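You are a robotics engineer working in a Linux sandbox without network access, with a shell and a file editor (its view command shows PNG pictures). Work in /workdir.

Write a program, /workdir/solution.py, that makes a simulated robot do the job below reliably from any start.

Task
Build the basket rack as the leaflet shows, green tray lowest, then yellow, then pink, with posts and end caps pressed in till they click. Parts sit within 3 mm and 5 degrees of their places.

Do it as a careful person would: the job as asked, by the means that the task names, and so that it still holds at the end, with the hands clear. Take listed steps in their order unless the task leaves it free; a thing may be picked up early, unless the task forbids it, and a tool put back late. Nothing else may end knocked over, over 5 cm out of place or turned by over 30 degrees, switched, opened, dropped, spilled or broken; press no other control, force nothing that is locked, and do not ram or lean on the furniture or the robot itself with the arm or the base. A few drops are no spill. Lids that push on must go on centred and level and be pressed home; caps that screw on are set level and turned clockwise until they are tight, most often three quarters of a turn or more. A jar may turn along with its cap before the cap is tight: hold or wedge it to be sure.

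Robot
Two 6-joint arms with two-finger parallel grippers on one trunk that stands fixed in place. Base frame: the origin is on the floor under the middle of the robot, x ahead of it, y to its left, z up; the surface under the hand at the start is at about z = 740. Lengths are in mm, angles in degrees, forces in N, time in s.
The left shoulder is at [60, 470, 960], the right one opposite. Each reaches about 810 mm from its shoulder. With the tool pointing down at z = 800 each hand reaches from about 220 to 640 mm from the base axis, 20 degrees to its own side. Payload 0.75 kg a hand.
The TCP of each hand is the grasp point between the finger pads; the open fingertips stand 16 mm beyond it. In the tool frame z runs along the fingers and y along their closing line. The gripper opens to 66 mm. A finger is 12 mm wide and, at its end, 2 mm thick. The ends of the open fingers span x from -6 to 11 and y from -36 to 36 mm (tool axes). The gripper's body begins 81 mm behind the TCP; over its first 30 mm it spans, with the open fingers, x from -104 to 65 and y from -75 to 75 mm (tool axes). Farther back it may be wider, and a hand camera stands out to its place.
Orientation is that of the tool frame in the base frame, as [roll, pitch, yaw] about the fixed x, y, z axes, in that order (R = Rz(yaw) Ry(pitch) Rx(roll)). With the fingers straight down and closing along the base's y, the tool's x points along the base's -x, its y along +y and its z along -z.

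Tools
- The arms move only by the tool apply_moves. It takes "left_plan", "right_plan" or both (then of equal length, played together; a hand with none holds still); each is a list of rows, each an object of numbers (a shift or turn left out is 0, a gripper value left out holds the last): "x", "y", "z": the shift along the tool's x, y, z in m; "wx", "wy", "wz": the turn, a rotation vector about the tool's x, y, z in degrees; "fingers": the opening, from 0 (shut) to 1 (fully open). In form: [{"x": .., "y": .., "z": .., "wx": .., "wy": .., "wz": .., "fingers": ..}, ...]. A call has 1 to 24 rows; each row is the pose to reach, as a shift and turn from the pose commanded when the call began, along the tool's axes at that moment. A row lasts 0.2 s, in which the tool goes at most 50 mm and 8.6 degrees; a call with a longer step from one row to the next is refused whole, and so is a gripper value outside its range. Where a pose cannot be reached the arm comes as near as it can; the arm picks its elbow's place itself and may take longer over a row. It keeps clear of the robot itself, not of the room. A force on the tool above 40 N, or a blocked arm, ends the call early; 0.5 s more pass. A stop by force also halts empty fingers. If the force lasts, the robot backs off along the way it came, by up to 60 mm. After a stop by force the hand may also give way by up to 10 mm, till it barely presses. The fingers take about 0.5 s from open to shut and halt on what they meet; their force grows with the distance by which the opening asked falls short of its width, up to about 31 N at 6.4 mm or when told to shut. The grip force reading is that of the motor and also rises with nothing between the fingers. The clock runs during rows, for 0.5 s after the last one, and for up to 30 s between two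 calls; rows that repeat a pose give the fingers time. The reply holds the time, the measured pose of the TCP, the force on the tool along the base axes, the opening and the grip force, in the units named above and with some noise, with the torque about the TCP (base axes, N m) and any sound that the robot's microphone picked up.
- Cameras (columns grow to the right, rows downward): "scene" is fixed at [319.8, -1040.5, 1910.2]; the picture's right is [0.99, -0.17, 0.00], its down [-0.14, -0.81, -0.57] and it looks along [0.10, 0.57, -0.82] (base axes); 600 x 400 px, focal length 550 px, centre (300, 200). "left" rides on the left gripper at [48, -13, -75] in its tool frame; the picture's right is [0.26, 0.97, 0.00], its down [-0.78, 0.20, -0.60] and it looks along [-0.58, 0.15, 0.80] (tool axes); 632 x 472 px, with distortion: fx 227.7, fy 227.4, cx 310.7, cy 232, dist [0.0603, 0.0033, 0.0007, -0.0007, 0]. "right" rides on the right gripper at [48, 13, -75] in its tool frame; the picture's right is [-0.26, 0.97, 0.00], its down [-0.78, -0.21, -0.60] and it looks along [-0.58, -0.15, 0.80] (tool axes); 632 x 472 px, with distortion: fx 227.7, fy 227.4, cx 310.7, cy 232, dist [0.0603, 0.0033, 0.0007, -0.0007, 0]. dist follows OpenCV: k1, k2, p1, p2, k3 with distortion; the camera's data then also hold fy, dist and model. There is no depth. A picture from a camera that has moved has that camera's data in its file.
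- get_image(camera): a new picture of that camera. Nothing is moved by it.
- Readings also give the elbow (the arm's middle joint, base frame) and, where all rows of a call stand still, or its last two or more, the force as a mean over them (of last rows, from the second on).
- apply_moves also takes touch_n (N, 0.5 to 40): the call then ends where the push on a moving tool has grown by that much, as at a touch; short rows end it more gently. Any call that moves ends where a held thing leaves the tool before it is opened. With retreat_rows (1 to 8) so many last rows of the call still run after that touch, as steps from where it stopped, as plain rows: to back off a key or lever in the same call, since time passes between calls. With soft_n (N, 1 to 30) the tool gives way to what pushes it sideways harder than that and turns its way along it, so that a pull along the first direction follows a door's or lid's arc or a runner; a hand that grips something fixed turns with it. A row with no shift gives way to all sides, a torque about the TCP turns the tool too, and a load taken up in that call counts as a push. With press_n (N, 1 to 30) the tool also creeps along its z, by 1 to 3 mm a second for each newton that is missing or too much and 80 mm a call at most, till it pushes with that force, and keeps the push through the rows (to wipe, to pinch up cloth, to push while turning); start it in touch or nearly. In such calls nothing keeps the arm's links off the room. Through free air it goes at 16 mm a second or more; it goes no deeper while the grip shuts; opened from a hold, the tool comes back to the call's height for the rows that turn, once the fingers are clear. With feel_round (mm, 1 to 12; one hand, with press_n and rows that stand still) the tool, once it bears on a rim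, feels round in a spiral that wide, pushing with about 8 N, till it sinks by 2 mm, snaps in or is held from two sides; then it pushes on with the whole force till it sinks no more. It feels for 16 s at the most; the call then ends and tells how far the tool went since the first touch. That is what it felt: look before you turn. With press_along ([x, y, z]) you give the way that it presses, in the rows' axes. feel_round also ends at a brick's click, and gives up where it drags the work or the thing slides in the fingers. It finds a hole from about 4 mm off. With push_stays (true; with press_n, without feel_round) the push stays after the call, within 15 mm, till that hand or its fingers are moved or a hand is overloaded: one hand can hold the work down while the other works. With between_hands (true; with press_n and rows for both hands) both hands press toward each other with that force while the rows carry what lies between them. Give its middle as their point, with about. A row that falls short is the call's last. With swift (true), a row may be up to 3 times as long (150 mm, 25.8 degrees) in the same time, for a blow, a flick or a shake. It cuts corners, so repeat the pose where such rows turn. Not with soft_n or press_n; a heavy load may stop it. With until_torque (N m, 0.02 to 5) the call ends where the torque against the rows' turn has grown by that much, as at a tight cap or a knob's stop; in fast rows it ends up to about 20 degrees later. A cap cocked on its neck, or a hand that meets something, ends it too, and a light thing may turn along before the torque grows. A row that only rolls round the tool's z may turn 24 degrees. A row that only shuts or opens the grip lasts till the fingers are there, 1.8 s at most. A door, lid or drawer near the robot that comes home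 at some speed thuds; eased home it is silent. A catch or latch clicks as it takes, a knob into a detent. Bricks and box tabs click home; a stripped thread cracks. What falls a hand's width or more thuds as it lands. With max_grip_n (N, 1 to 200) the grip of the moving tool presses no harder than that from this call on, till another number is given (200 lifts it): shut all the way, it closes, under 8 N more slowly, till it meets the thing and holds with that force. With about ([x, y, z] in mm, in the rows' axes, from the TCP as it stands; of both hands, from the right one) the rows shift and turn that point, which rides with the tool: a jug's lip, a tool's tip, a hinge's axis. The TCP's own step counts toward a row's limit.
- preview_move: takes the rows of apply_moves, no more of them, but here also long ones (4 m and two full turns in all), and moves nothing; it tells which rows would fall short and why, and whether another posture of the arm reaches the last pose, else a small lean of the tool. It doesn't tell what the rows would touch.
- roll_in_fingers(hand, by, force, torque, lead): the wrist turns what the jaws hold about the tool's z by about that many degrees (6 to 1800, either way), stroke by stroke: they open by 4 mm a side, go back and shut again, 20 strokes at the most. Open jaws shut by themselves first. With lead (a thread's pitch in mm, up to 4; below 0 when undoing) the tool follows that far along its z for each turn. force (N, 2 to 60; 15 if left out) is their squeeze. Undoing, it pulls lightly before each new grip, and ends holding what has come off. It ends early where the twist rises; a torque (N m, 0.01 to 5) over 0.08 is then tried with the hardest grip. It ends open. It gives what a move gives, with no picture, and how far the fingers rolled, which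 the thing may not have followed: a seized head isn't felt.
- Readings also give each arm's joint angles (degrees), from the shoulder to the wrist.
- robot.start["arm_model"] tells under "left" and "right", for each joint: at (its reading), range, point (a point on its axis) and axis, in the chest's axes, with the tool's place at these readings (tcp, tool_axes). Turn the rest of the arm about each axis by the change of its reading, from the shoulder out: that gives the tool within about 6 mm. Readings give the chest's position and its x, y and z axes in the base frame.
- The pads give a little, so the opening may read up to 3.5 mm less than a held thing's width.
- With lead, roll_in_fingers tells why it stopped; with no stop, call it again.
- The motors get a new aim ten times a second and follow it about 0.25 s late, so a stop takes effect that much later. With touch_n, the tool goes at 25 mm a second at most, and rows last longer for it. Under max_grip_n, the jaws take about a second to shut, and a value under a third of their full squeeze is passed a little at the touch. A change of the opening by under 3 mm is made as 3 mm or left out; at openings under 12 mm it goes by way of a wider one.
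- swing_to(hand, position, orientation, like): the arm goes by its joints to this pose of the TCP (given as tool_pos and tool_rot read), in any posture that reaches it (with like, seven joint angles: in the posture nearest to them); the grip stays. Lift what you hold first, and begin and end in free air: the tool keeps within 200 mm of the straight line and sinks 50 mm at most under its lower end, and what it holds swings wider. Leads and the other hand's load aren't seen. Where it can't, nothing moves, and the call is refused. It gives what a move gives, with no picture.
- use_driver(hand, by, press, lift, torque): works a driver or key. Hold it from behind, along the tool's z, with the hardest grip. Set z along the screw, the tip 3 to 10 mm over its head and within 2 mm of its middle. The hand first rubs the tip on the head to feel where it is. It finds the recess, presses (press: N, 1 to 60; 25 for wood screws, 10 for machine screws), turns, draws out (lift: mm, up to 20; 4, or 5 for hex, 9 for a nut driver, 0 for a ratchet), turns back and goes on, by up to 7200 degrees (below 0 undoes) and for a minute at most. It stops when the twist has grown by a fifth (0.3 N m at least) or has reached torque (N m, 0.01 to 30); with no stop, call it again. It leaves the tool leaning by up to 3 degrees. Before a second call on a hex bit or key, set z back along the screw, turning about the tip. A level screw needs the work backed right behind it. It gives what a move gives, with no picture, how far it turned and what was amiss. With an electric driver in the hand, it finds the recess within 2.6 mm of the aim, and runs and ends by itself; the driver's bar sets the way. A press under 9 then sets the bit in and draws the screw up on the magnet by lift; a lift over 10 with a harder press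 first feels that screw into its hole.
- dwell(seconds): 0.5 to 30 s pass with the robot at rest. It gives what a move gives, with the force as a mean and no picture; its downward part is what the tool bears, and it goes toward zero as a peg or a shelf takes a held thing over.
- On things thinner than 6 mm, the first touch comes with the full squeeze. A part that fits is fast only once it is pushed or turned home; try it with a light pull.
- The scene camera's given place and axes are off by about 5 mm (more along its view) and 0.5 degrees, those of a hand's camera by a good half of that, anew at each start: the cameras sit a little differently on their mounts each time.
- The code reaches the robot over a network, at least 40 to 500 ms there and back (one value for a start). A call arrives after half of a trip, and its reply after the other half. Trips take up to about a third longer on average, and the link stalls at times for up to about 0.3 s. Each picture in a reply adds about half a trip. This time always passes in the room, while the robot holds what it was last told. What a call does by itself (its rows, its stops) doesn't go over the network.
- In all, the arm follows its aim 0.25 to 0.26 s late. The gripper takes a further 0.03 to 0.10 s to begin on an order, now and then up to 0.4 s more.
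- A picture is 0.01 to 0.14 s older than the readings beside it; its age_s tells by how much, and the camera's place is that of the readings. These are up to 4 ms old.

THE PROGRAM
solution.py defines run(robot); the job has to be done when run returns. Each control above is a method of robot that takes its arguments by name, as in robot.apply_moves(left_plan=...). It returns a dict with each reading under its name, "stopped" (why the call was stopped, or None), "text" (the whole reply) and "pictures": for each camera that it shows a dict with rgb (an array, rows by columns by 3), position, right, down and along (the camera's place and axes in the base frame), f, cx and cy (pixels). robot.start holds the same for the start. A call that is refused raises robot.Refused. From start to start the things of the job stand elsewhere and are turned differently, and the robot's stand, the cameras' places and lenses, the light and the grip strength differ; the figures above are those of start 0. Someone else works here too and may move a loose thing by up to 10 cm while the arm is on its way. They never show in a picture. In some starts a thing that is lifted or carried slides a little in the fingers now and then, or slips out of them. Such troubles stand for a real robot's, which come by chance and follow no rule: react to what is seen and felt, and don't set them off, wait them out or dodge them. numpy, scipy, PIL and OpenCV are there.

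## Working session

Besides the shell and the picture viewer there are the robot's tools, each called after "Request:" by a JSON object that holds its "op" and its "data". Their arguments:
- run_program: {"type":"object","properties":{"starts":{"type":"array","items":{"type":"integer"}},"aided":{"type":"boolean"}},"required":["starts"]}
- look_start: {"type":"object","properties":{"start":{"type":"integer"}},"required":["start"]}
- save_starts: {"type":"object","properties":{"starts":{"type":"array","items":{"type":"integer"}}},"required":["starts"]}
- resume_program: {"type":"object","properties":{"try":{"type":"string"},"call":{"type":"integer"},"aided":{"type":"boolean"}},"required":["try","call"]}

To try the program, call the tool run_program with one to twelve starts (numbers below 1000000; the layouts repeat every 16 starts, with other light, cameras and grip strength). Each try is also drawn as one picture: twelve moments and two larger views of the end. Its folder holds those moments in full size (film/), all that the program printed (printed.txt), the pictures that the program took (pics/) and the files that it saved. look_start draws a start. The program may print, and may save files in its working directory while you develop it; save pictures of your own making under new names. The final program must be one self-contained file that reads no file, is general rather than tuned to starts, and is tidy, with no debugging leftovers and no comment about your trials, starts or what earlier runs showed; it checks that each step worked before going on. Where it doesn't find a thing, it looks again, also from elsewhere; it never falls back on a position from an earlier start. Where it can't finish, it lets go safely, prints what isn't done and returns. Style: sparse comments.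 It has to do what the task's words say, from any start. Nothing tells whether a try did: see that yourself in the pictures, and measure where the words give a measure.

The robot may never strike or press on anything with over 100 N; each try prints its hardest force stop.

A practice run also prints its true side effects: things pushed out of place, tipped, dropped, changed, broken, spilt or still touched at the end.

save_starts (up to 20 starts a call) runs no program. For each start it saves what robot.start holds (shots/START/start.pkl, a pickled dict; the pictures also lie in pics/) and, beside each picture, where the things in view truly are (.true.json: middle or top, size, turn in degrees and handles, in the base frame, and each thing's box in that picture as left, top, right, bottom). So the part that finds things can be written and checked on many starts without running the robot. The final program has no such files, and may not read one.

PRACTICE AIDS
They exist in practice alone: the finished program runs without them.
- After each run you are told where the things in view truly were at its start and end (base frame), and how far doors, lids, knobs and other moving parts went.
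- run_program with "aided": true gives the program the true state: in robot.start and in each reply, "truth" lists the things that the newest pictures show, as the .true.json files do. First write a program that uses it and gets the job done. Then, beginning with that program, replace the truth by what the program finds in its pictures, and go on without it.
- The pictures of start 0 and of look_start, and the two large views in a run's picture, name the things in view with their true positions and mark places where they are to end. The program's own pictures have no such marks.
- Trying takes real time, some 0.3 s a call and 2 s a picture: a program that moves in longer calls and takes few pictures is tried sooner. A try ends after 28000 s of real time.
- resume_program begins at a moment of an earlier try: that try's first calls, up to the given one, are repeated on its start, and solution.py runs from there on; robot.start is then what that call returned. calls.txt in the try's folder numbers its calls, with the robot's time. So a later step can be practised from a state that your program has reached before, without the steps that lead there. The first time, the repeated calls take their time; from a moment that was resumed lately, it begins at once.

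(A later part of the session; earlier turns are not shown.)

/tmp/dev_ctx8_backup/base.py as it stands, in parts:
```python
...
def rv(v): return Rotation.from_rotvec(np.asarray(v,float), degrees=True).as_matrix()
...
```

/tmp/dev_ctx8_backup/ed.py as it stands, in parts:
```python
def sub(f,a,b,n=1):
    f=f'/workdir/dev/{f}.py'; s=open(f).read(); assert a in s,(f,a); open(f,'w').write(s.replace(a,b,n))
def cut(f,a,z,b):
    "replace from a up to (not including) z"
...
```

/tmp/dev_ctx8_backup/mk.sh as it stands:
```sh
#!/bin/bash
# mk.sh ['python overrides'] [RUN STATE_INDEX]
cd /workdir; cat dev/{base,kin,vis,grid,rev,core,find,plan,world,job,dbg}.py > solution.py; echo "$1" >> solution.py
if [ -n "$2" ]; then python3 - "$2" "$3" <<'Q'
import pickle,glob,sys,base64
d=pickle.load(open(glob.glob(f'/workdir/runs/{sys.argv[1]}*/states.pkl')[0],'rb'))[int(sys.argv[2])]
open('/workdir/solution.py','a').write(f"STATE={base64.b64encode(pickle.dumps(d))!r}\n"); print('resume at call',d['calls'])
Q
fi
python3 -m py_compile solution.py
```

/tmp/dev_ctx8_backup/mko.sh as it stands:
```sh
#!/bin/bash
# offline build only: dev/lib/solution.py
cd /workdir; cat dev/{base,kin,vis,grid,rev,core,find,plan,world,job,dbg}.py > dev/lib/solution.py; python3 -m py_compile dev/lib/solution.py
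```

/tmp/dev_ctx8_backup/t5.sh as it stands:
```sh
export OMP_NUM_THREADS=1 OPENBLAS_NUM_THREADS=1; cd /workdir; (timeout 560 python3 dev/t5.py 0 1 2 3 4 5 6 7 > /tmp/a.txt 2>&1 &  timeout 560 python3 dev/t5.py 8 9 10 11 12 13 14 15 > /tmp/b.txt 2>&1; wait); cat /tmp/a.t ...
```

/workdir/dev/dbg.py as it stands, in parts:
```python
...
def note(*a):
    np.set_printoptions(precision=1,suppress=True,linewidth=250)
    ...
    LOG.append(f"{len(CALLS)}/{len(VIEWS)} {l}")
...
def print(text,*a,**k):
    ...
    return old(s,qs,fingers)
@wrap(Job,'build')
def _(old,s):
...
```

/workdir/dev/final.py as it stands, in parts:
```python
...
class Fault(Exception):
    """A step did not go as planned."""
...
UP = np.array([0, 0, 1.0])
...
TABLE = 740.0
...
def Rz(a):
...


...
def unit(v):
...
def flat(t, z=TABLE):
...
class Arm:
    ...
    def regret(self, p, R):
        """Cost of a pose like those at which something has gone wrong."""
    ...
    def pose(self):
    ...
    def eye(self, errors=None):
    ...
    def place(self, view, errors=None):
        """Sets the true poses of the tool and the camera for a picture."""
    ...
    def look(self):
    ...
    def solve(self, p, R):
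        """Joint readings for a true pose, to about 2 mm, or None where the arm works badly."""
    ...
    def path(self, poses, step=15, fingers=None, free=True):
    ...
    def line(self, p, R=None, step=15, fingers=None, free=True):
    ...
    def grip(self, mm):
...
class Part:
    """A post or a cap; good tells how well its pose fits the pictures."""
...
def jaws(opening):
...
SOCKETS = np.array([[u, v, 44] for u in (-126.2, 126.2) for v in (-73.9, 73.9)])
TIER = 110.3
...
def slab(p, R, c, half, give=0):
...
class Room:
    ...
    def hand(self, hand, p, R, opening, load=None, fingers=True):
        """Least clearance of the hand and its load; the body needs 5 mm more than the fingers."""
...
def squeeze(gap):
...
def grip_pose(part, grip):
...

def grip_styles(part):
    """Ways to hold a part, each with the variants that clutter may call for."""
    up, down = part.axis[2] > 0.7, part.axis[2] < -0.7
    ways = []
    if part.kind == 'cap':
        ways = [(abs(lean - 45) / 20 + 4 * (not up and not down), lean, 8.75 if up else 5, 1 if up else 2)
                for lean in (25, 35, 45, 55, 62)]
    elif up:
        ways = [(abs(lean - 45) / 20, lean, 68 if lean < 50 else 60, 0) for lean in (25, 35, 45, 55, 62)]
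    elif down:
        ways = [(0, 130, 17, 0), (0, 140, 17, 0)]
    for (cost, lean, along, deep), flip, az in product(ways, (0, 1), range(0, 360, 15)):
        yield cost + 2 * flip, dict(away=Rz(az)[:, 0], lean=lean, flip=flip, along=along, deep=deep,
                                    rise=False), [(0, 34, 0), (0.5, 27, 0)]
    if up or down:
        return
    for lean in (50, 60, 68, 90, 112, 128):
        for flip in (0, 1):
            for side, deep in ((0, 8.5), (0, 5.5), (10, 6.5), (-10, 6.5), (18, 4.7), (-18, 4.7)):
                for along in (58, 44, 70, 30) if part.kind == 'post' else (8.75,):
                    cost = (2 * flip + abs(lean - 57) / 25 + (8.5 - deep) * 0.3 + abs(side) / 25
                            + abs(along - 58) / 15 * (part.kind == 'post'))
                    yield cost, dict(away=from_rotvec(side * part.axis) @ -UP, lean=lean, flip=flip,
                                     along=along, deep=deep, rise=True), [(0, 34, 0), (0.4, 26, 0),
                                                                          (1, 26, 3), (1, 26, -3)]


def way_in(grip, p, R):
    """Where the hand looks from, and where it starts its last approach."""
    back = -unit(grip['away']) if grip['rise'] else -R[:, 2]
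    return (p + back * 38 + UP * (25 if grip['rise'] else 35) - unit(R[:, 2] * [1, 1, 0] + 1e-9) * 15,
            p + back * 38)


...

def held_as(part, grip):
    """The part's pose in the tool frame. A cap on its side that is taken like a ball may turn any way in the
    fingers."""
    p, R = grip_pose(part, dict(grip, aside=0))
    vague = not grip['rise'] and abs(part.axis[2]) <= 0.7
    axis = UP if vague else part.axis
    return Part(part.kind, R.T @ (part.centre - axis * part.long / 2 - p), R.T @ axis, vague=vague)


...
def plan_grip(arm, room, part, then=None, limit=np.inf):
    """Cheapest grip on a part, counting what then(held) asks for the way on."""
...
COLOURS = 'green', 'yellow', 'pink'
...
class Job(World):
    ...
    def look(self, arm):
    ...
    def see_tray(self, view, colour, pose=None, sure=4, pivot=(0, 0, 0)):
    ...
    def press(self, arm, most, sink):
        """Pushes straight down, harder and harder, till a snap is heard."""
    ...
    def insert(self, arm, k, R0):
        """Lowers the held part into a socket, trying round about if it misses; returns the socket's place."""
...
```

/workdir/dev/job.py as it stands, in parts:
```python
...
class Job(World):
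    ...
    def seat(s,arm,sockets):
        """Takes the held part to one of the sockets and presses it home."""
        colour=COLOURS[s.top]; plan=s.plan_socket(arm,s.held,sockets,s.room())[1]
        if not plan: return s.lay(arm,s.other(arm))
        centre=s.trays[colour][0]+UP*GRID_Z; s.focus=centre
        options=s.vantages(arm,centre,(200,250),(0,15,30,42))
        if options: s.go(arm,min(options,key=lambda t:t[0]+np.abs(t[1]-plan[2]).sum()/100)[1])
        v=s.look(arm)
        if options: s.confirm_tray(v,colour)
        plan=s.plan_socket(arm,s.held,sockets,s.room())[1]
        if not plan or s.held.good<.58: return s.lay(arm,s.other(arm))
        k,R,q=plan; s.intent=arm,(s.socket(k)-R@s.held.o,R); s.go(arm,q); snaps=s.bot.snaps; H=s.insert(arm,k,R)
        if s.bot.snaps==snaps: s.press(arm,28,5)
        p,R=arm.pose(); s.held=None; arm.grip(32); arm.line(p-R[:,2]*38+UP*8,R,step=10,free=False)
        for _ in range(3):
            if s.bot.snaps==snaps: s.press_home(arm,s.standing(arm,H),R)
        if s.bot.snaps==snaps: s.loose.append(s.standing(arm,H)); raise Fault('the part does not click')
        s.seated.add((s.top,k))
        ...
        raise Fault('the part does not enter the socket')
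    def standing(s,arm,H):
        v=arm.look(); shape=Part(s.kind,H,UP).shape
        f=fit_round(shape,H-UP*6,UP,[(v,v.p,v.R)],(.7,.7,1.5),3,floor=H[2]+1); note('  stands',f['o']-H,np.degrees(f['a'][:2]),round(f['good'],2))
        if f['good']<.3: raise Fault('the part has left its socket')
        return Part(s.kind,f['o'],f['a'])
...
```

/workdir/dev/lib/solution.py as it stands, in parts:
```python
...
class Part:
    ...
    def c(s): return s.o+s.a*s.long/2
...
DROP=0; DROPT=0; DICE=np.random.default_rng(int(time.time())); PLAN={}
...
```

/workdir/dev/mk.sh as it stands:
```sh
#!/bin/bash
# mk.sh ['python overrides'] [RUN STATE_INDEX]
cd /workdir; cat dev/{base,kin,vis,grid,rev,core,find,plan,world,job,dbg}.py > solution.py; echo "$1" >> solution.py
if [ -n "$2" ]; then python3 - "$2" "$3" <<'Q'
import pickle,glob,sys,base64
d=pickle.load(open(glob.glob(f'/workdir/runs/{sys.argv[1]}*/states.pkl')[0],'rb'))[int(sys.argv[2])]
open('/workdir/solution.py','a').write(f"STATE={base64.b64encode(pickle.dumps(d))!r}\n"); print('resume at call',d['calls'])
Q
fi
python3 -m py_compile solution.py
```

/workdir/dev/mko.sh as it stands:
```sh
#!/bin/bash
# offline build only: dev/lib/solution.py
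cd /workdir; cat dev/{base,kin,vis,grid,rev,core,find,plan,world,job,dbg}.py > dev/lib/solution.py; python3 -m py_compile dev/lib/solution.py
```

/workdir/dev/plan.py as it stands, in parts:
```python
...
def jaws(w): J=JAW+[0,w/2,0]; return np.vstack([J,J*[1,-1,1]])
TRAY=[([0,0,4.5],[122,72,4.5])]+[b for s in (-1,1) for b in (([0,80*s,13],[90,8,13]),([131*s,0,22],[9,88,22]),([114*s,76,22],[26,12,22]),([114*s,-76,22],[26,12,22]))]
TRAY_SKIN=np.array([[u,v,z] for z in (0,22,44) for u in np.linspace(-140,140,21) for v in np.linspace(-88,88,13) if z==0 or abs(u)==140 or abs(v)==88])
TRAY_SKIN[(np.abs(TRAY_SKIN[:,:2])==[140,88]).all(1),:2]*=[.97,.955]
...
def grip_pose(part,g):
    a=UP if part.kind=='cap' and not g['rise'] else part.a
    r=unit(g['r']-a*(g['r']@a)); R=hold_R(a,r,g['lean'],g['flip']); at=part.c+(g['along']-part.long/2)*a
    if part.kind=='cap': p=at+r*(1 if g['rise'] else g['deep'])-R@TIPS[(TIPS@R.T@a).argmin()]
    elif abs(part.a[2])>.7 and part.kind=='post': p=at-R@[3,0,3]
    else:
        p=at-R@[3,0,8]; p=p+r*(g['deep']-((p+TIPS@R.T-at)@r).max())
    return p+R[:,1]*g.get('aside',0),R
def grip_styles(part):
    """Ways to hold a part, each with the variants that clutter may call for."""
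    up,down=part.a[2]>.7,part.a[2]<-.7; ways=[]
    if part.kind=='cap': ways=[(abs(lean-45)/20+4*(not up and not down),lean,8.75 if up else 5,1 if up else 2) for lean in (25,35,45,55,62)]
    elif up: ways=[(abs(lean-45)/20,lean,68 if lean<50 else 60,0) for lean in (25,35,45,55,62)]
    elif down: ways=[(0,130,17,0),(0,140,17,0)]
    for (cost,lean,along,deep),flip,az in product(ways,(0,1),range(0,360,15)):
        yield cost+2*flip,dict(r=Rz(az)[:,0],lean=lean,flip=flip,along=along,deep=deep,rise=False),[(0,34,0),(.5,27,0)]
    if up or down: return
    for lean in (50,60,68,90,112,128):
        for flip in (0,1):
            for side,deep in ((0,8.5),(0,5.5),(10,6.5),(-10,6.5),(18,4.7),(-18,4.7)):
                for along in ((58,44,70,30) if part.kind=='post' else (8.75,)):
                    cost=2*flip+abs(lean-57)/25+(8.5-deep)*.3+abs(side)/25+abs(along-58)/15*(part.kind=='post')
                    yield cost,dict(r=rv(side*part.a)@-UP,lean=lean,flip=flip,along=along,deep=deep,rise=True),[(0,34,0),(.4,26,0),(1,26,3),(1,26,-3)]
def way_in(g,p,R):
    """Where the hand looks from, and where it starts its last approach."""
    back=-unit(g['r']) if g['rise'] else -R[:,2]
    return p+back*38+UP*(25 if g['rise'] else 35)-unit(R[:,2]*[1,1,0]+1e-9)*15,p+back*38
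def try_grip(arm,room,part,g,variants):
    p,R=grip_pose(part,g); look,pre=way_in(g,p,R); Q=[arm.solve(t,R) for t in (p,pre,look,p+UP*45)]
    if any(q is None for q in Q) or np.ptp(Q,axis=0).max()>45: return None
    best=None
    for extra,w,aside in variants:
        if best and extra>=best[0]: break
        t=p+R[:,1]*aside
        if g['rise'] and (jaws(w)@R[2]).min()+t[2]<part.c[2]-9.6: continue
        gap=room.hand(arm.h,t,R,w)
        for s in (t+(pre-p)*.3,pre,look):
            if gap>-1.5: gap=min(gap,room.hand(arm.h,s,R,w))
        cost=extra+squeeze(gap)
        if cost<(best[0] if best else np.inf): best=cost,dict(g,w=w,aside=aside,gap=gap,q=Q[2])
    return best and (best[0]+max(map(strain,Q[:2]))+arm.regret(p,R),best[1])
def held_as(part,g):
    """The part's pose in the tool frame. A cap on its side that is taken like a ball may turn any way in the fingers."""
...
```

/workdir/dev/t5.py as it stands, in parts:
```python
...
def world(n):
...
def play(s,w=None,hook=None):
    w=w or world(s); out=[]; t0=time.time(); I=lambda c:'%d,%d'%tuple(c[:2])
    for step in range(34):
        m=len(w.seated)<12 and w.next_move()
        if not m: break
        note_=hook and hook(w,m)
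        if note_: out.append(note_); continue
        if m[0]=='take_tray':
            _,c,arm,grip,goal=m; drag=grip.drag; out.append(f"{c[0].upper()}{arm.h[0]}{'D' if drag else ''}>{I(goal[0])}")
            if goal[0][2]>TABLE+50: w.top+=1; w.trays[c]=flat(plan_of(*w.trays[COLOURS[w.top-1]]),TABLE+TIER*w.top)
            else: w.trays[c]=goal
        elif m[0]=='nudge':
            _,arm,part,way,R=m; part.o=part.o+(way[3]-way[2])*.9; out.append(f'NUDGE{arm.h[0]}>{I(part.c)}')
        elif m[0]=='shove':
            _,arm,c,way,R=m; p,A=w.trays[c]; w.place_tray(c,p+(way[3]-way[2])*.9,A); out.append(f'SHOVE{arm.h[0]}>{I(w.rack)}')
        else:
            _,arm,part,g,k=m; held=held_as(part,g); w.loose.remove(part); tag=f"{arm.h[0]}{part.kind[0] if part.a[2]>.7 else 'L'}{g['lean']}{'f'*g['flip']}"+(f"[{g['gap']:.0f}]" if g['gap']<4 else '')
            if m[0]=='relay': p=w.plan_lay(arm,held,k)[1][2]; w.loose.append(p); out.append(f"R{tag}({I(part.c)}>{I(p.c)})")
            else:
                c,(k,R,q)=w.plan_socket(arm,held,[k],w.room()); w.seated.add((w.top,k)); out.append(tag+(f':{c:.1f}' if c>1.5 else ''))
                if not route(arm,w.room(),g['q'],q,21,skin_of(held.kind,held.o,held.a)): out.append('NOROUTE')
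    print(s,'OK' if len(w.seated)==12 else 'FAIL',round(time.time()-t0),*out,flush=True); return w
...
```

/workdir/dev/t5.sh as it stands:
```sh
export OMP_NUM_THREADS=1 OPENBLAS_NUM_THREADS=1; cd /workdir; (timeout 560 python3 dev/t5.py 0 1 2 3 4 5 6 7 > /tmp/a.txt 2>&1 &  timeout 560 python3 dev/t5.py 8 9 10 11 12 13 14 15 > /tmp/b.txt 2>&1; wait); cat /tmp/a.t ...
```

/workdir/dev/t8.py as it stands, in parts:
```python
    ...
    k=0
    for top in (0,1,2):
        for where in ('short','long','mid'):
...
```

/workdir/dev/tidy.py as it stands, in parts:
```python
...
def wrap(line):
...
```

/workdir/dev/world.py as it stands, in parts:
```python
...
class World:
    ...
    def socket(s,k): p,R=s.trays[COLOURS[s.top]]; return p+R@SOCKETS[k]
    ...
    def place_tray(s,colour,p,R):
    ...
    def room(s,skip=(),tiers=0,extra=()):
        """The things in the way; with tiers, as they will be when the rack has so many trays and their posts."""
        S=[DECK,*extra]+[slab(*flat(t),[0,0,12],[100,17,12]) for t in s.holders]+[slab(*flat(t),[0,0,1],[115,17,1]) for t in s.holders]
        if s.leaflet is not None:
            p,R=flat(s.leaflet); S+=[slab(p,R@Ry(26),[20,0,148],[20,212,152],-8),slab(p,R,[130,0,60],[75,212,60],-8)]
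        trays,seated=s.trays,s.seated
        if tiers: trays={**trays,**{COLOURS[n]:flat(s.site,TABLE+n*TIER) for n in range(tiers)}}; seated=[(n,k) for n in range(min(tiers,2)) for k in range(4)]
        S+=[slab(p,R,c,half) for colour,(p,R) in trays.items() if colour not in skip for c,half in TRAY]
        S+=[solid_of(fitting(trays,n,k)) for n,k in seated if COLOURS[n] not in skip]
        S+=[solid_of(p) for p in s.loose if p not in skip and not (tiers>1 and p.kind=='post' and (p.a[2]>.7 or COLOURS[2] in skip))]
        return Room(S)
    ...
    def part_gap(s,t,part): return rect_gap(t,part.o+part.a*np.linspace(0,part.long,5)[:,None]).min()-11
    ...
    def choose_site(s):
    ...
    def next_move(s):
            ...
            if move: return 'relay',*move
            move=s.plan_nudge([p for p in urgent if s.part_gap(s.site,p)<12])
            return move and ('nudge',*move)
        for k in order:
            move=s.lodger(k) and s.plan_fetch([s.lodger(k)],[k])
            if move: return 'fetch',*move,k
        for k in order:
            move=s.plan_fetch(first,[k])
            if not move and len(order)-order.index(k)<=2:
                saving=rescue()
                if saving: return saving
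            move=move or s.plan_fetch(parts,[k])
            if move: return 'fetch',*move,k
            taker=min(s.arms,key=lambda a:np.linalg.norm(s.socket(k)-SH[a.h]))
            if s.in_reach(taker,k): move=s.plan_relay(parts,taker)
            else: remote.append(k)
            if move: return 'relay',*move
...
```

View /workdir/v/a.png

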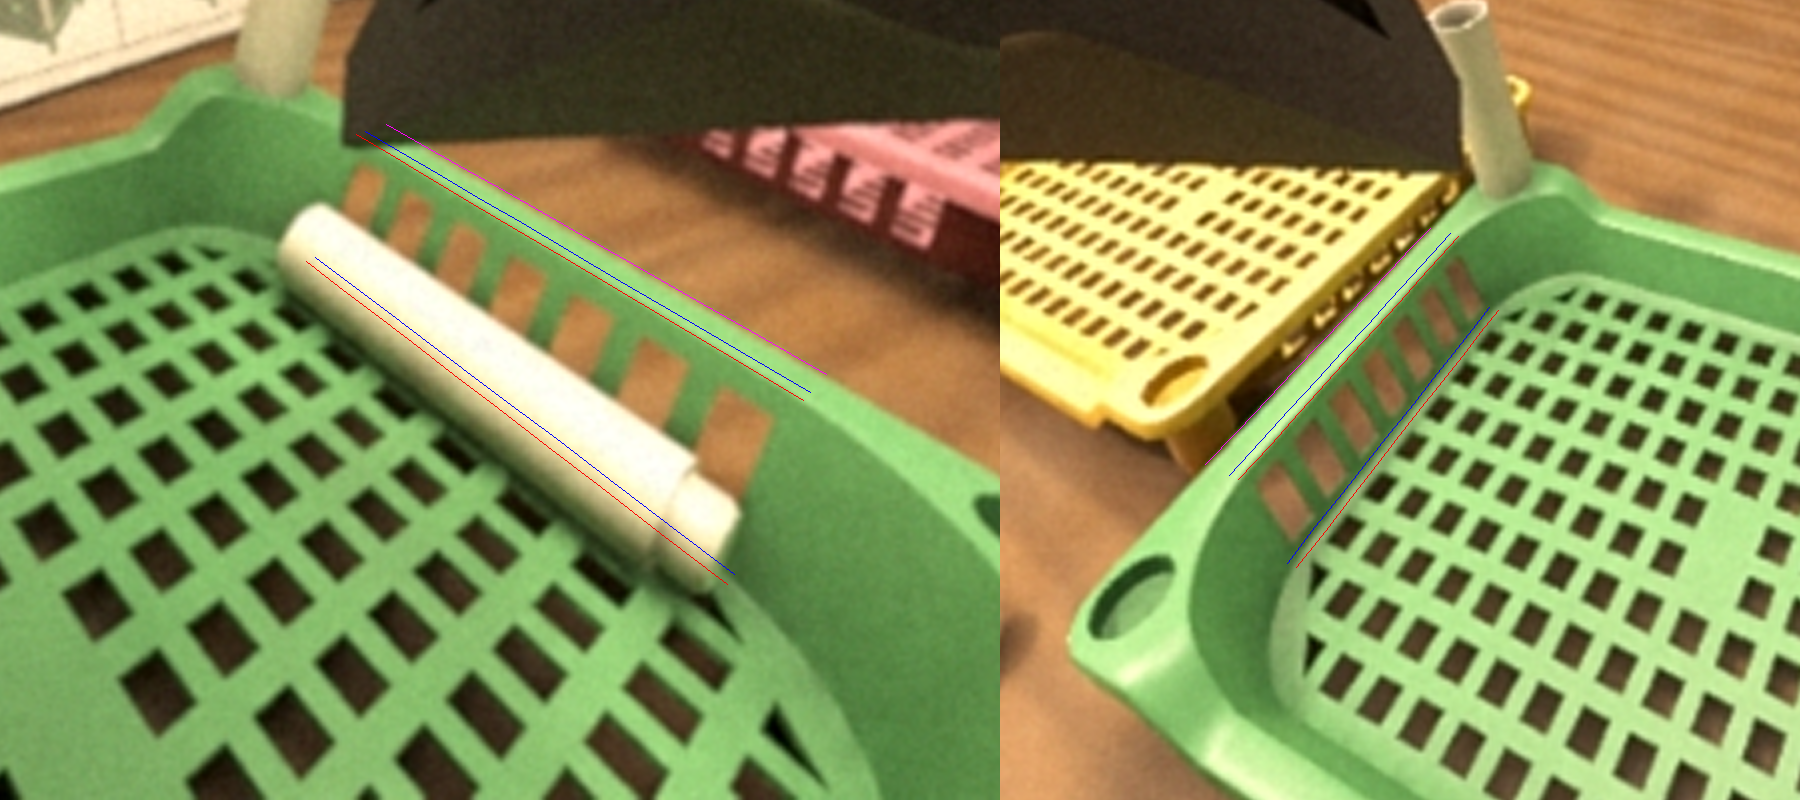

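```bash
cd /workdir && cat dev/ed.py && mkdir -p dev/bak038 && cp dev/{base,kin,vis,grid,rev,core,find,plan,world,job,dbg}.py dev/bak038/ && python3 - <<'E'
import sys; sys.path.insert(0,'/workdir/dev')
from ed import *
sub('plan',"""TRAY=[([0,0,4.5],[122,72,4.5])]+[b for s in (-1,1) for b in (([0,80*s,13],[90,8,13]),([131*s,0,22],[9,88,22]),([114*s,76,22],[26,12,22]),([114*s,-76,22],[26,12,22]))]
""","""'# A tray as boxes (middle, half size, turn): its floor, and for each side two rims, their inner slopes and two corners.'
SIDE=[([0,83,13],[90,5,13],0),([135,0,22],[5,88,22],0),([0,76.4,16.2],[90,3,9.4],[-25,0,0]),([128.9,0,25.8],[3,70,18],[0,13,0]),([114,76,22],[26,12,22],0),([114,-76,22],[26,12,22],0)]
TRAY=[([0,0,4.5],[130,78,4.5],np.eye(3))]+[(Rz(t)@c,half,Rz(t)@rv(turn+np.zeros(3))) for t in (0,180) for c,half,turn in SIDE]
""")
sub('world',"S+=[slab(p,R,c,half) for colour,(p,R) in trays.items() if colour not in skip for c,half in TRAY]","S+=[slab(p+R@c,R@turn,[0,0,0],half) for colour,(p,R) in trays.items() if colour not in skip for c,half,turn in TRAY]")
sub('plan',"[(0,34,0),(.4,26,0),(1,26,3),(1,26,-3)]","[(0,34,0),(.4,26,0),(1,26,3),(1,26,-3),(3,26,8),(3,26,-8)]")
sub('plan','''    """Where the hand looks from, and where it starts its last approach."""
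    back=-unit(g['r']) if g['rise'] else -R[:,2]
''','''    """Where the hand looks from, and where it starts its last approach. A grip far aside comes in aslant, so that a finger rolls the part off a wall."""
    back=-unit(g['r']) if g['rise'] else -R[:,2]; p=p-R[:,1]*g['aside']*1.8*(abs(g['aside'])>5)
''')
sub('plan',"""    p,R=grip_pose(part,g); look,pre=way_in(g,p,R); Q=[arm.solve(t,R) for t in (p,pre,look,p+UP*45)]""","""    g=dict(g,aside=0); p,R=grip_pose(part,g); look,pre=way_in(g,p,R); Q=[arm.solve(t,R) for t in (p,pre,look,p+UP*45)]""")
E
grep -n "TRAY\b" dev/{plan,world,job,find,grid}.py | cut -c1-120; grep -n "def rv" -A3 dev/{base,kin}.py
```

```text
def sub(f,a,b,n=1):
    f=f'/workdir/dev/{f}.py'; s=open(f).read(); assert a in s,(f,a); open(f,'w').write(s.replace(a,b,n))
def cut(f,a,z,b):
    "replace from a up to (not including) z"
    f=f'/workdir/dev/{f}.py'; s=open(f).read(); i=s.index(a); j=s.index(z,i+1) if z else len(s); open(f,'w').write(s[:i]+b+s[j:])
dev/plan.py:18:TRAY=[([0,0,4.5],[130,78,4.5],np.eye(3))]+[(Rz(t)@c,half,Rz(t)@rv(turn+np.zeros(3))) for t in (0,180) for
dev/world.py:34:        S+=[slab(p+R@c,R@turn,[0,0,0],half) for colour,(p,R) in trays.items() if colour not in skip for 
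dev/base.py:19:def rv(v): return Rotation.from_rotvec(np.asarray(v,float), degrees=True).as_matrix()
dev/base.py-20-def to_rv(R): return Rotation.from_matrix(R).as_rotvec(degrees=True)
dev/base.py-21-def Rz(a):
dev/base.py-22-    c,s=np.cos(np.radians(a)),np.sin(np.radians(a)); return np.array([[c,-s,0],[s,c,0],[0,0,1]])
```

```bash
cd /workdir && python3 - <<'E'
import sys; sys.path.insert(0,'/workdir/dev')
from ed import *
cut('plan',"def way_in(g,p,R):","def held_as",'''def way_in(g,p,R):
    """Where the hand looks from, and where it starts its last approach. A grip far aside comes in aslant, so that a finger rolls the part off a wall."""
    back=-unit(g['r']) if g['rise'] else -R[:,2]; slant=R[:,1]*g['aside']*1.8*(abs(g['aside'])>5)
    return p+back*38+UP*(25 if g['rise'] else 35)-unit(R[:,2]*[1,1,0]+1e-9)*15,p+back*38-slant
def try_grip(arm,room,part,g,variants):
    g=dict(g,aside=0); p,R=grip_pose(part,g); look,pre=way_in(g,p,R); Q=[arm.solve(t,R) for t in (p,pre,look,p+UP*45)]
    if any(q is None for q in Q) or np.ptp(Q,axis=0).max()>45: return None
    best=None
    for extra,w,aside in variants:
        if best and extra>=best[0]: break
        t=p+R[:,1]*aside; look,pre=way_in(dict(g,aside=aside),t,R)
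        if g['rise'] and (jaws(w)@R[2]).min()+t[2]<part.c[2]-9.6: continue
        gap=room.hand(arm.h,t,R,w)
        for s in (t+(pre-t)*.3,pre,look):
            if gap>-1.5: gap=min(gap,room.hand(arm.h,s,R,w))
        cost=extra+squeeze(gap)
        if cost<(best[0] if best else np.inf): best=cost,dict(g,w=w,aside=aside,gap=gap,q=Q[2])
    return best and (best[0]+max(map(strain,Q[:2]))+arm.regret(p,R),best[1])
''')
sub('plan',"    return p+R[:,1]*g.get('aside',0),R","    return p+R[:,1]*g['aside'],R")
sub('t5',"""+(f"[{g['gap']:.0f}]" if g['gap']<4 else '')""","""+(f"[{g['gap']:.0f}]" if g['gap']<4 else '')+'~'*(abs(g['aside'])>5)""")
E
cat > dev/t8.sh <<'E'
cd /workdir; export OMP_NUM_THREADS=1 OPENBLAS_NUM_THREADS=1; (timeout 570 python3 dev/t8.py 0 $@ > v/t8a.txt 2>&1 & timeout 570 python3 dev/t8.py 1 $@ > v/t8b.txt 2>&1; wait); cat v/t8a.txt v/t8b.txt | sort | awk '{s=$1" "$2" "$3" "$4" "$5" "$6; f=0; for(i=7;i<=NF;i++){ if($i ~ /^<</) f=1; if(f && f<6){s=s" "$i; f++} } print s}'
E
sed -i 's/for top in (0,1,2):/for top in map(int,sys.argv[2]):/; s/for where in (.short.,.long.,.mid.):/for where in sys.argv[3].split(","):/' dev/t8.py; bash dev/mko.sh; bash dev/t8.sh 012 short,long
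```

```text
0 0 long 0 OK 13 <<-63,-29>> lp45 rL60 RrL112[1]~(507,-59>427,-678) rL60
0 0 long 5 FAIL 5 <<63,-31>> lp45 rp45 lp45 rp45
0 0 short 10 OK 23 <<-1,-109>> lp45 rL60[-1] lp45 rp45
0 0 short 5 OK 5 <<-12,109>> lL60[-1] rp45 lp45 rp45
0 1 long 0 OK 15 <<-63,-46>> rL60 RrL112[1]~(507,-76>427,-678) lp45 rp45
0 1 long 10 OK 11 <<-63,63>> rp45 lL68[-0]~ rp45 Yl>560,-20
0 1 short 0 OK 14 <<4,109>> rL60 RlL112[-1]~(574,79>412,322) lp45 rp45
0 1 short 5 OK 7 <<-8,-109>> rp45 RrL112[-1](561,-119>395,-674) lp45 rp45
0 2 long 10 FAIL 17 <<63,14>> lp45 rp45 Yl>560,-20 RrL90(435,-419>344,-16)
0 2 long 5 FAIL 5 <<63,-19>> lp45 rp45 Yl>570,-10 lL50[2]
0 2 short 0 OK 11 <<-12,109>> lL68[-1]:2.0 rL60 Yl>570,-30 lL68
0 2 short 10 OK 12 <<10,109>> RlL112[-1]~(570,89>404,324) lL60 rp45 Yl>560,-20
0 3 long 0 OK 13 <<-63,-7>> RrL112[1]~(507,-37>427,-678) rp45 Yl>570,-30 lL68
0 3 long 5 FAIL 7 <<63,-39>> rp45 Yl>570,-10 lp45 rL60
0 3 short 10 FAIL 25 <<0,109>> rp45 Yl>560,-20 lp45 rL60
0 3 short 5 FAIL 16 <<5,109>> rp45 Yl>570,-10 lp45 rL60
1 0 long 10 FAIL 15 <<63,22>> RrL90(435,-419>344,-16) lL60 rp45 rL60
1 0 long 5 FAIL 4 <<63,-3>> lL50[2] rp45 rL68
1 0 short 0 OK 24 <<-3,109>> Rrp62(415,-283>352,21) lL68 rp45 RlL112[-1]~(566,79>412,322)
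1 0 short 10 OK 24 <<-10,109>> RrL90(435,-419>344,-16) lL60 rp45 RlL112[-1]~(549,89>419,324)
1 1 long 0 OK 12 <<-63,-31>> rp45 RrL112[1]~(507,-61>427,-678) rL68 rL60
1 1 long 5 OK 5 <<-63,13>> rL60 lL50[-1]~ rL68[4] Pr>570,-10
1 1 short 10 OK 14 <<5,-109>> rL60 RrL112[-1]~(565,-129>404,-676) rL68 rL60
1 1 short 5 OK 11 <<-2,109>> rL60 RlL60[-1](567,99>395,286) lL50 rL68[4]
1 2 long 0 FAIL 8 <<63,47>> rL60
1 2 long 10 OK 9 <<-63,-36>> rL68[1]~ rL60 Pr>560,-20 lc45
1 2 short 0 OK 13 <<8,109>> RlL68f[-1]~(578,79>412,322) lL50 rL60 Pr>570,-30
1 2 short 5 OK 4 <<-13,109>> lL60[-1] rL68[4] Pr>570,-10 lc55
1 3 long 10 OK 9 <<-63,51>> rL68[-1]~ Pr>560,-20 lc45 rc45
1 3 long 5 OK 5 <<-63,30>> RrL68[-1]~(507,20>395,-674) rL60 Pr>570,-10 lc55
1 3 short 0 OK 9 <<3,-109>> rL60[-1] Pr>570,-30 lc55 rc45
1 3 short 10 OK 9 <<18,-109>> rL60[-1] Pr>560,-20 lc45 rc45
2 0 long 0 FAIL 12 <<-62,95>> lc55 rc45 rc55
2 0 long 10 OK 24 <<-62,13>> lc45 rc45 rc55:1.9 RrL45[-0](497,-6>479,-676)
2 0 short 0 FAIL 10 <<35,109>> lc55 rc45 rc55
2 0 short 5 OK 4 <<-25,-109>> lc45 rc45 rc55:3.5 rL60[-0]~
2 1 long 10 FAIL 12 <<-62,94>> rc45 lc45
2 1 long 5 OK 22 <<-62,-54>> rc45 lc45 RrL35[3](507,-64>485,-674) rc45
2 1 short 0 FAIL 11 <<-42,109>> rc45 lc45
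2 1 short 10 FAIL 11 <<-45,109>> rc45 lc45
2 2 long 0 OK 13 <<62,-7>> rc55 RrL55[2](632,-37>472,-678) rc45
2 2 long 5 FAIL 6 <<-62,-75>> rc55:3.5
2 2 short 10 OK 9 <<-19,-109>> rc55:1.9 RrL112[0](540,-129>389,-676) rL50
2 2 short 5 FAIL 6 <<-40,109>> rc55:3.5
2 3 long 0 OK 22 <<-62,-62>> RrL35[-0](507,-92>472,-678) rc45
2 3 long 10 FAIL 8 <<62,64>>
2 3 short 0 OK 8 <<7,-109>> rL50[1]
2 3 short 5 FAIL 4 <<42,109>>
```

```bash
cd /workdir && python3 - <<'E'
import sys; sys.path.insert(0,'/workdir/dev')
from ed import *
sub('plan',"rise=False),[(0,34,0),(.5,27,0)]","rise=False),[(0,34,0),(.5,27,0)]+ASLANT*(part.kind=='cap')")
sub('plan',"(1,26,3),(1,26,-3),(3,26,8),(3,26,-8)]","(1,26,3),(1,26,-3)]+ASLANT")
sub('plan',"def grip_styles(part):","ASLANT=[(3,26,8),(3,26,-8)]\ndef grip_styles(part):")
E
bash dev/mko.sh; bash dev/t8.sh 2 short,long,mid; cat > dev/u5.py <<'E'
import sys; sys.path.insert(0,'/workdir/dev')
from t5 import *
w=world(5); w.choose_site(); top=int(sys.argv[1]); w.top=top
for n in range(top+1): w.trays[COLOURS[n]]=flat(w.site,TABLE+n*TIER)
w.trays['yellow' if top==0 else 'pink']=flat([600,330,-90]); w.seated={(n,k) for n in range(top+1) for k in range(4)}; w.loose=[]
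p,R=w.trays[COLOURS[top]]; print(w.site)
for c,a in (([109,0,19.5],[0,1,0]),([-109,0,19.5],[0,1,0]),([0,63,19.5],[1,0,0]),([40,63,19.5],[1,0,0]),([0,-63,19.5],[1,0,0]),([40,-63,19.5],[1,0,0])):
  for sg in (1,-1):
    a_=R@np.array(a,float)*sg; part=Part('post',p+R@c-a_*42.5,a_); out=[]
    for arm in w.arms:
        cost,g=plan_grip(arm,w.room([part]),part); out.append(g and (round(cost,1),g['lean'],g['flip'],g['along'],g['deep'],g['aside'],round(g['gap'],1)))
    print(part.c,part.a,*out)
E
python3 dev/u5.py 0; python3 dev/u5.py 1
```

```text
2 0 long 0 OK 16 <<-62,-76>> lc55 rc45 rc55 RrL25[1]~(507,-106>472,-678)
2 0 long 5 OK 10 <<62,-47>> lc45 rc45 rc55:3.5 RrL55[-1](632,-57>485,-674)
2 0 mid 0 OK 10 <<-15,-20>> lc55 rc45 lc55 rc45
2 0 mid 10 OK 9 <<4,83>> lc45 rc45 rc55:1.9 RlL35(564,63>344,4)
2 0 short 10 OK 9 <<0,-109>> lc45 rc45 rc55:1.9 rc45~
2 0 short 5 OK 4 <<-20,109>> lc45 rc45 rc55:3.5 RlL112[-1](549,99>350,6)
2 1 long 0 OK 9 <<-62,-51>> rc45 lc45 rc45[3]
2 1 long 10 OK 11 <<-62,62>> rc45 lc45 RlL35[3]~(497,42>344,4) rc45
2 1 mid 10 OK 9 <<10,-75>> rc45 lc45 rc45
2 1 mid 5 OK 12 <<42,-72>> rc45 lc45 RrL55[-1](612,-82>485,-674) rc45
2 1 short 0 FAIL 10 <<-33,109>> rc45 lc45
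2 1 short 5 FAIL 6 <<-14,109>> rc45 rc55:3.5
2 2 long 10 OK 18 <<62,-43>> rc55:1.9 RrL45[2]~(622,-63>479,-676) rc45
2 2 long 5 OK 22 <<-62,12>> rc55:3.5 RrL45[-1]~(507,2>485,-674) rc45
2 2 mid 0 OK 13 <<28,53>> rc55 RrL55[0](598,23>472,-678) rc45
2 2 mid 5 OK 3 <<9,42>> lL50[3] rc45
2 2 short 0 FAIL 12 <<-37,109>> rc55
2 2 short 10 OK 23 <<-29,-109>> rc55:1.9 RrL25[1](530,-129>479,-676) rc45
2 3 long 0 FAIL 11 <<62,-89>>
2 3 long 5 OK 33 <<-62,-70>> RrL25[1]~(507,-80>485,-674) rc45
2 3 mid 0 OK 13 <<34,22>> RrL55[3](604,-7>472,-678) rc45
2 3 mid 10 OK 15 <<-35,59>> RrL45(524,39>479,-676) rc45
2 3 short 10 OK 13 <<32,-109>> RrL112[2](592,-129>389,-676) rL50
2 3 short 5 FAIL 5 <<2,109>>
[570. -10. -90.]
[ 570.  -119.   759.5] [1. 0. 0.] (np.float64(11.0), 112, 0, 44, 6.5, 3, np.float64(-0.6)) None
[ 570.  -119.   759.5] [-1. -0. -0.] (np.float64(10.9), 68, 1, 44, 6.5, 3, np.float64(-0.6)) None
[570.   99.  759.5] [1. 0. 0.] None None
[570.   99.  759.5] [-1. -0. -0.] None None
[633.  -10.  759.5] [ 0. -1.  0.] None None
[633.  -10.  759.5] [-0.  1. -0.] None None
[633.  -50.  759.5] [ 0. -1.  0.] None None
[633.  -50.  759.5] [-0.  1. -0.] None None
[507.  -10.  759.5] [ 0. -1.  0.] (np.float64(10.5), 60, 1, 44, 5.5, -8, np.float64(0.5)) (np.float64(12.8), 112, 0, 44, 6.5, 8, np.float64(-1.3))
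[507.  -10.  759.5] [-0.  1. -0.] (np.float64(10.5), 128, 0, 58, 5.5, -8, np.float64(-0.2)) (np.float64(12.8), 68, 1, 44, 6.5, 8, np.float64(-1.3))
[507.  -50.1 759.5] [ 0. -1.  0.] (np.float64(13.4), 90, 1, 44, 4.7, -8, np.float64(-0.8)) None
[507.  -50.  759.5] [-0.  1. -0.] (np.float64(11.0), 112, 0, 70, 8.5, -8, np.float64(-0.2)) None
[570. -10. -90.]
[ 570.  -119.   869.8] [1. 0. 0.] None None
[ 570.  -119.   869.8] [-1. -0. -0.] None None
[570.   99.  869.8] [1. 0. 0.] None None
[570.   99.  869.8] [-1. -0. -0.] None None
[633.  -10.  869.8] [ 0. -1.  0.] None None
[633.  -10.  869.8] [-0.  1. -0.] None None
[633.  -50.  869.8] [ 0. -1.  0.] None None
[633.  -50.  869.8] [-0.  1. -0.] None None
[507.  -10.  869.8] [ 0. -1.  0.] (np.float64(11.9), 60, 1, 44, 5.5, -8, np.float64(0.5)) (np.float64(12.8), 128, 0, 58, 5.5, 8, np.float64(-0.2))
[507.  -10.  869.8] [-0.  1. -0.] (np.float64(11.3), 128, 0, 58, 5.5, -8, np.float64(-0.2)) None
[507.  -50.1 869.8] [ 0. -1.  0.] (np.float64(14.2), 90, 1, 44, 4.7, -8, np.float64(-0.8)) None
[507.  -50.  869.8] [-0.  1. -0.] (np.float64(11.8), 112, 0, 70, 6.5, -8, np.float64(-1.3)) None
```

```bash
cd /workdir && python3 - <<'E'
import sys; sys.path.insert(0,'/workdir/dev')
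from ed import *
sub('job',"""        if s.bot.snaps==snaps: s.press(arm,28,5)
""","""        if s.bot.snaps==snaps: s.press(arm,28,5)
        if s.bot.snaps==snaps: H=s.check_upright(arm,k,H)
""")
sub('job',"    def standing(s,arm,H):",'''    def check_upright(s,arm,k,H):
        """A part that has not clicked may be let go only if it stands upright in its socket; returns the socket's place."""
        v=s.look(arm); pose=s.see_tray(v,COLOURS[s.top]); p,R=v.tool
        if pose: s.place_tray(COLOURS[s.top],*pose); H=s.socket(k)
        off=np.hypot(*(p+R@s.held.o-H)[:2]); lean=np.degrees(np.arccos(min(1,R[2]@s.held.a))); note('  upright',p+R@s.held.o-H,round(lean,1),round(s.held.good,2))
        if s.held.good<.4 or off>4 or lean>(7 if s.held.kind=='post' else 14): raise Fault('the part sits askew in its socket')
        return H
    def standing(s,arm,H):''')
sub('world',"""            if not move and len(order)-order.index(k)<=2:""","""            if not move and (len(order)-order.index(k)<=2 or any(s.part_gap(s.site,p)<0 for p in urgent)):""")
sub('dbg',"@wrap(Job,'build')",'''INTRAY=0; DROPS=[0]; WEAK=0; ASKEW=0
@wrap(Job,'insert')
def _(old,s,arm,k,R):
    key=(s.top,k)
    if key not in PLAN and DICE.random()<INTRAY:
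        PLAN[key]=1; H=s.socket(k); p,A=s.trays[COLOURS[s.top]]; c=p+A@(SOCKETS[k]*[DICE.uniform(.55,.8),DICE.uniform(.3,.6),1])
        arm.line(H+UP*30-R@s.held.o,R); arm.line(c+UP*30-R@s.held.o,R); arm.line(c-R@s.held.o,R); arm.grip(40); s.held=None; s.focus=c
        note('== DROP',c); raise Fault('test drop')
    H=old(s,arm,k,R)
    if key not in PLAN and DICE.random()<ASKEW:
        PLAN[key]=1; p,R=arm.pose(); d=unit(R[:,2]*[1,1,0])*DICE.choice([-1,1]); arm.line(p+UP*10,R,step=4); arm.line(p+UP*10+d*5,R,step=4); arm.line(p+UP*1+d*5,R,step=2,free=False); note('== ASKEW')
    return H
@wrap(Job,'press')
def _(old,s,arm,most,sink): return old(s,arm,8 if most==28 and DICE.random()<WEAK else most,sink)
@wrap(Job,'build')''')
E
bash dev/mko.sh; bash dev/t5.sh | cut -c1-200
```

```text
0 OK 8 YlD>590,272 RrL68[4](460,-98>427,-678) GrD>570,-30 lp45 rL60 lp45 rL60 Yl>570,-30 lL68 rp45 rp55 rL60 Pr>570,-30 lc55 rc45 lc45 rc45
1 OK 10 YlD>609,222 GrD>510,-100 lp45 lp45 rp45 rp45 Yl>510,-100 rp62 rL68 rL68 rL112f Pr>510,-100 lc55 lc45 rc45 rc45
2 OK 18 YlD>587,290 Rrc25(510,-23>440,-678) GrD>580,-10 lp45 rL60[2] lp45 rp45 Yl>580,-10 lp45 rL50 rp55:2.7 rL112f PrD>594,-518 Pr>580,-10 lc55 rc45 rc55:3.7 rc45
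3 OK 7 YlD>616,294 GrD>600,0 rL60 lp55 rp45 lp45 Yl>600,0 rp55 lL50[-1] rL68 rL68:2.4 Pr>600,0 rc55 lc55 rc45 lc45
4 OK 21 YlD>616,284 GrD>600,-10 lp45 rL68 lp45 rp45 Yl>600,-10 RrL90(360,-249>348,-18) lL60 rL60 rL68:2.0 rL112f:1.6 PrD>589,-518 Pr>600,-10 lc55 rc55 lc45 rc45
5 OK 4 YlD>598,293 GrD>570,-10 lp45 rp45 lp45 rp45 Yl>570,-10 lp45 rp45 rL60:1.6 rL68[4] Pr>570,-10 lc55 rc45 lc45 rc45
6 OK 8 YlD>569,289 GrD>560,-20 lp45 rL68 lp45 rL50 Yl>560,-20 lL60 rp45 rp55:1.6 rL60 Pr>560,-20 lc45 rc45 lc45 rc45
7 OK 11 YlD>570,285 RrL60[2](438,-134>378,-678) GrD>560,-10 lp45 rL60 lp45 rp45 Yl>560,-10 lp45 rp45 rL60[2] rL60[1] Pr>560,-10 lc45 rc45 lc45 rc45
8 OK 8 YlD>565,292 GrD>580,-10 lp45 rp45 lp45 rp45 Yl>580,-10 lL60 rL68 rL68 rL60 Pr>580,-10 lc55 rc55 lc45 rc45
9 OK 8 YlD>583,279 GrD>570,-20 lp45 rL90[-1]:3.0 lp45 rp45 Yl>570,-20 lL60 rp45 rL68 rL60 PrD>583,-458 Pr>570,-20 lc55 rc45 lc45 rc45
10 OK 8 YlD>566,280 GrD>560,-20 lL68[2]:1.8 rp45 lp45 rp45 Yl>560,-20 lp45 rp45 rL60 rL60 Pr>560,-20 lc45 rc45 lc45 rc45
11 OK 11 YlD>602,293 GrD>590,-10 lp45 rL60 lL60[2]~ rp45 Yl>590,-10 lL50[3] rp45 rp55:3.7 lL90f:2.5 Pr>590,-10 lc55 rc45:2.6 lc45 rc45
12 OK 14 YlD>556,240 GrD>530,-70 lL60[-1] rL60[4] lL60 rp45 Yl>530,-70 lL68 rL50 rp45 rL68[2] Pr>530,-70 lc55 rc45 lc45 rc45
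13 OK 28 YlD>622,305 Gr>600,0 rL60 lp45 RrL90~(425,-296>428,-630) rL60 lp45 Yl>600,0 rp55 lL60[2] rp45 rL90f:2.1 PrD>672,-428 Pr>600,0 rc55 lc55 rc45 lc45
14 OK 16 YlD>587,289 GrD>590,-10 lp45 rp45 lp45 rL60 Yl>590,-10 lL90f:1.6 rL68 rL68 rL50[4] PrD>620,-493 Pr>590,-10 lc55 rc55 lc45 rc45
15 FAIL 8 YlD>596,285 GrD>580,-20 lL68[3] rL60 lp45 rp45 Yl>580,-20 lL68 rp45 rL90f:2.0
```

```bash
cd /workdir; bash dev/mk.sh 'INTRAY=.25; WEAK=.4; ASKEW=.15; MAXF=18'; cat dev/sum.sh
```

```text
#!/bin/bash
# sum.sh RUN : short digest of notes
for d in /workdir/runs/$1*; do echo "# $(basename $d)"; grep -E "==|FAULT|END|TEXT|stands|touch|poor" $d/notes.txt | grep -v "heard: snap" | sed -E "s/\{'lean': ([0-9]+), 'flip': ([0-9]), 'along': ([0-9.]+).*\}/L\1 f\2 a\3/; s/\.[0-9]+//g" | cut -c1-${2:-90}; done
```

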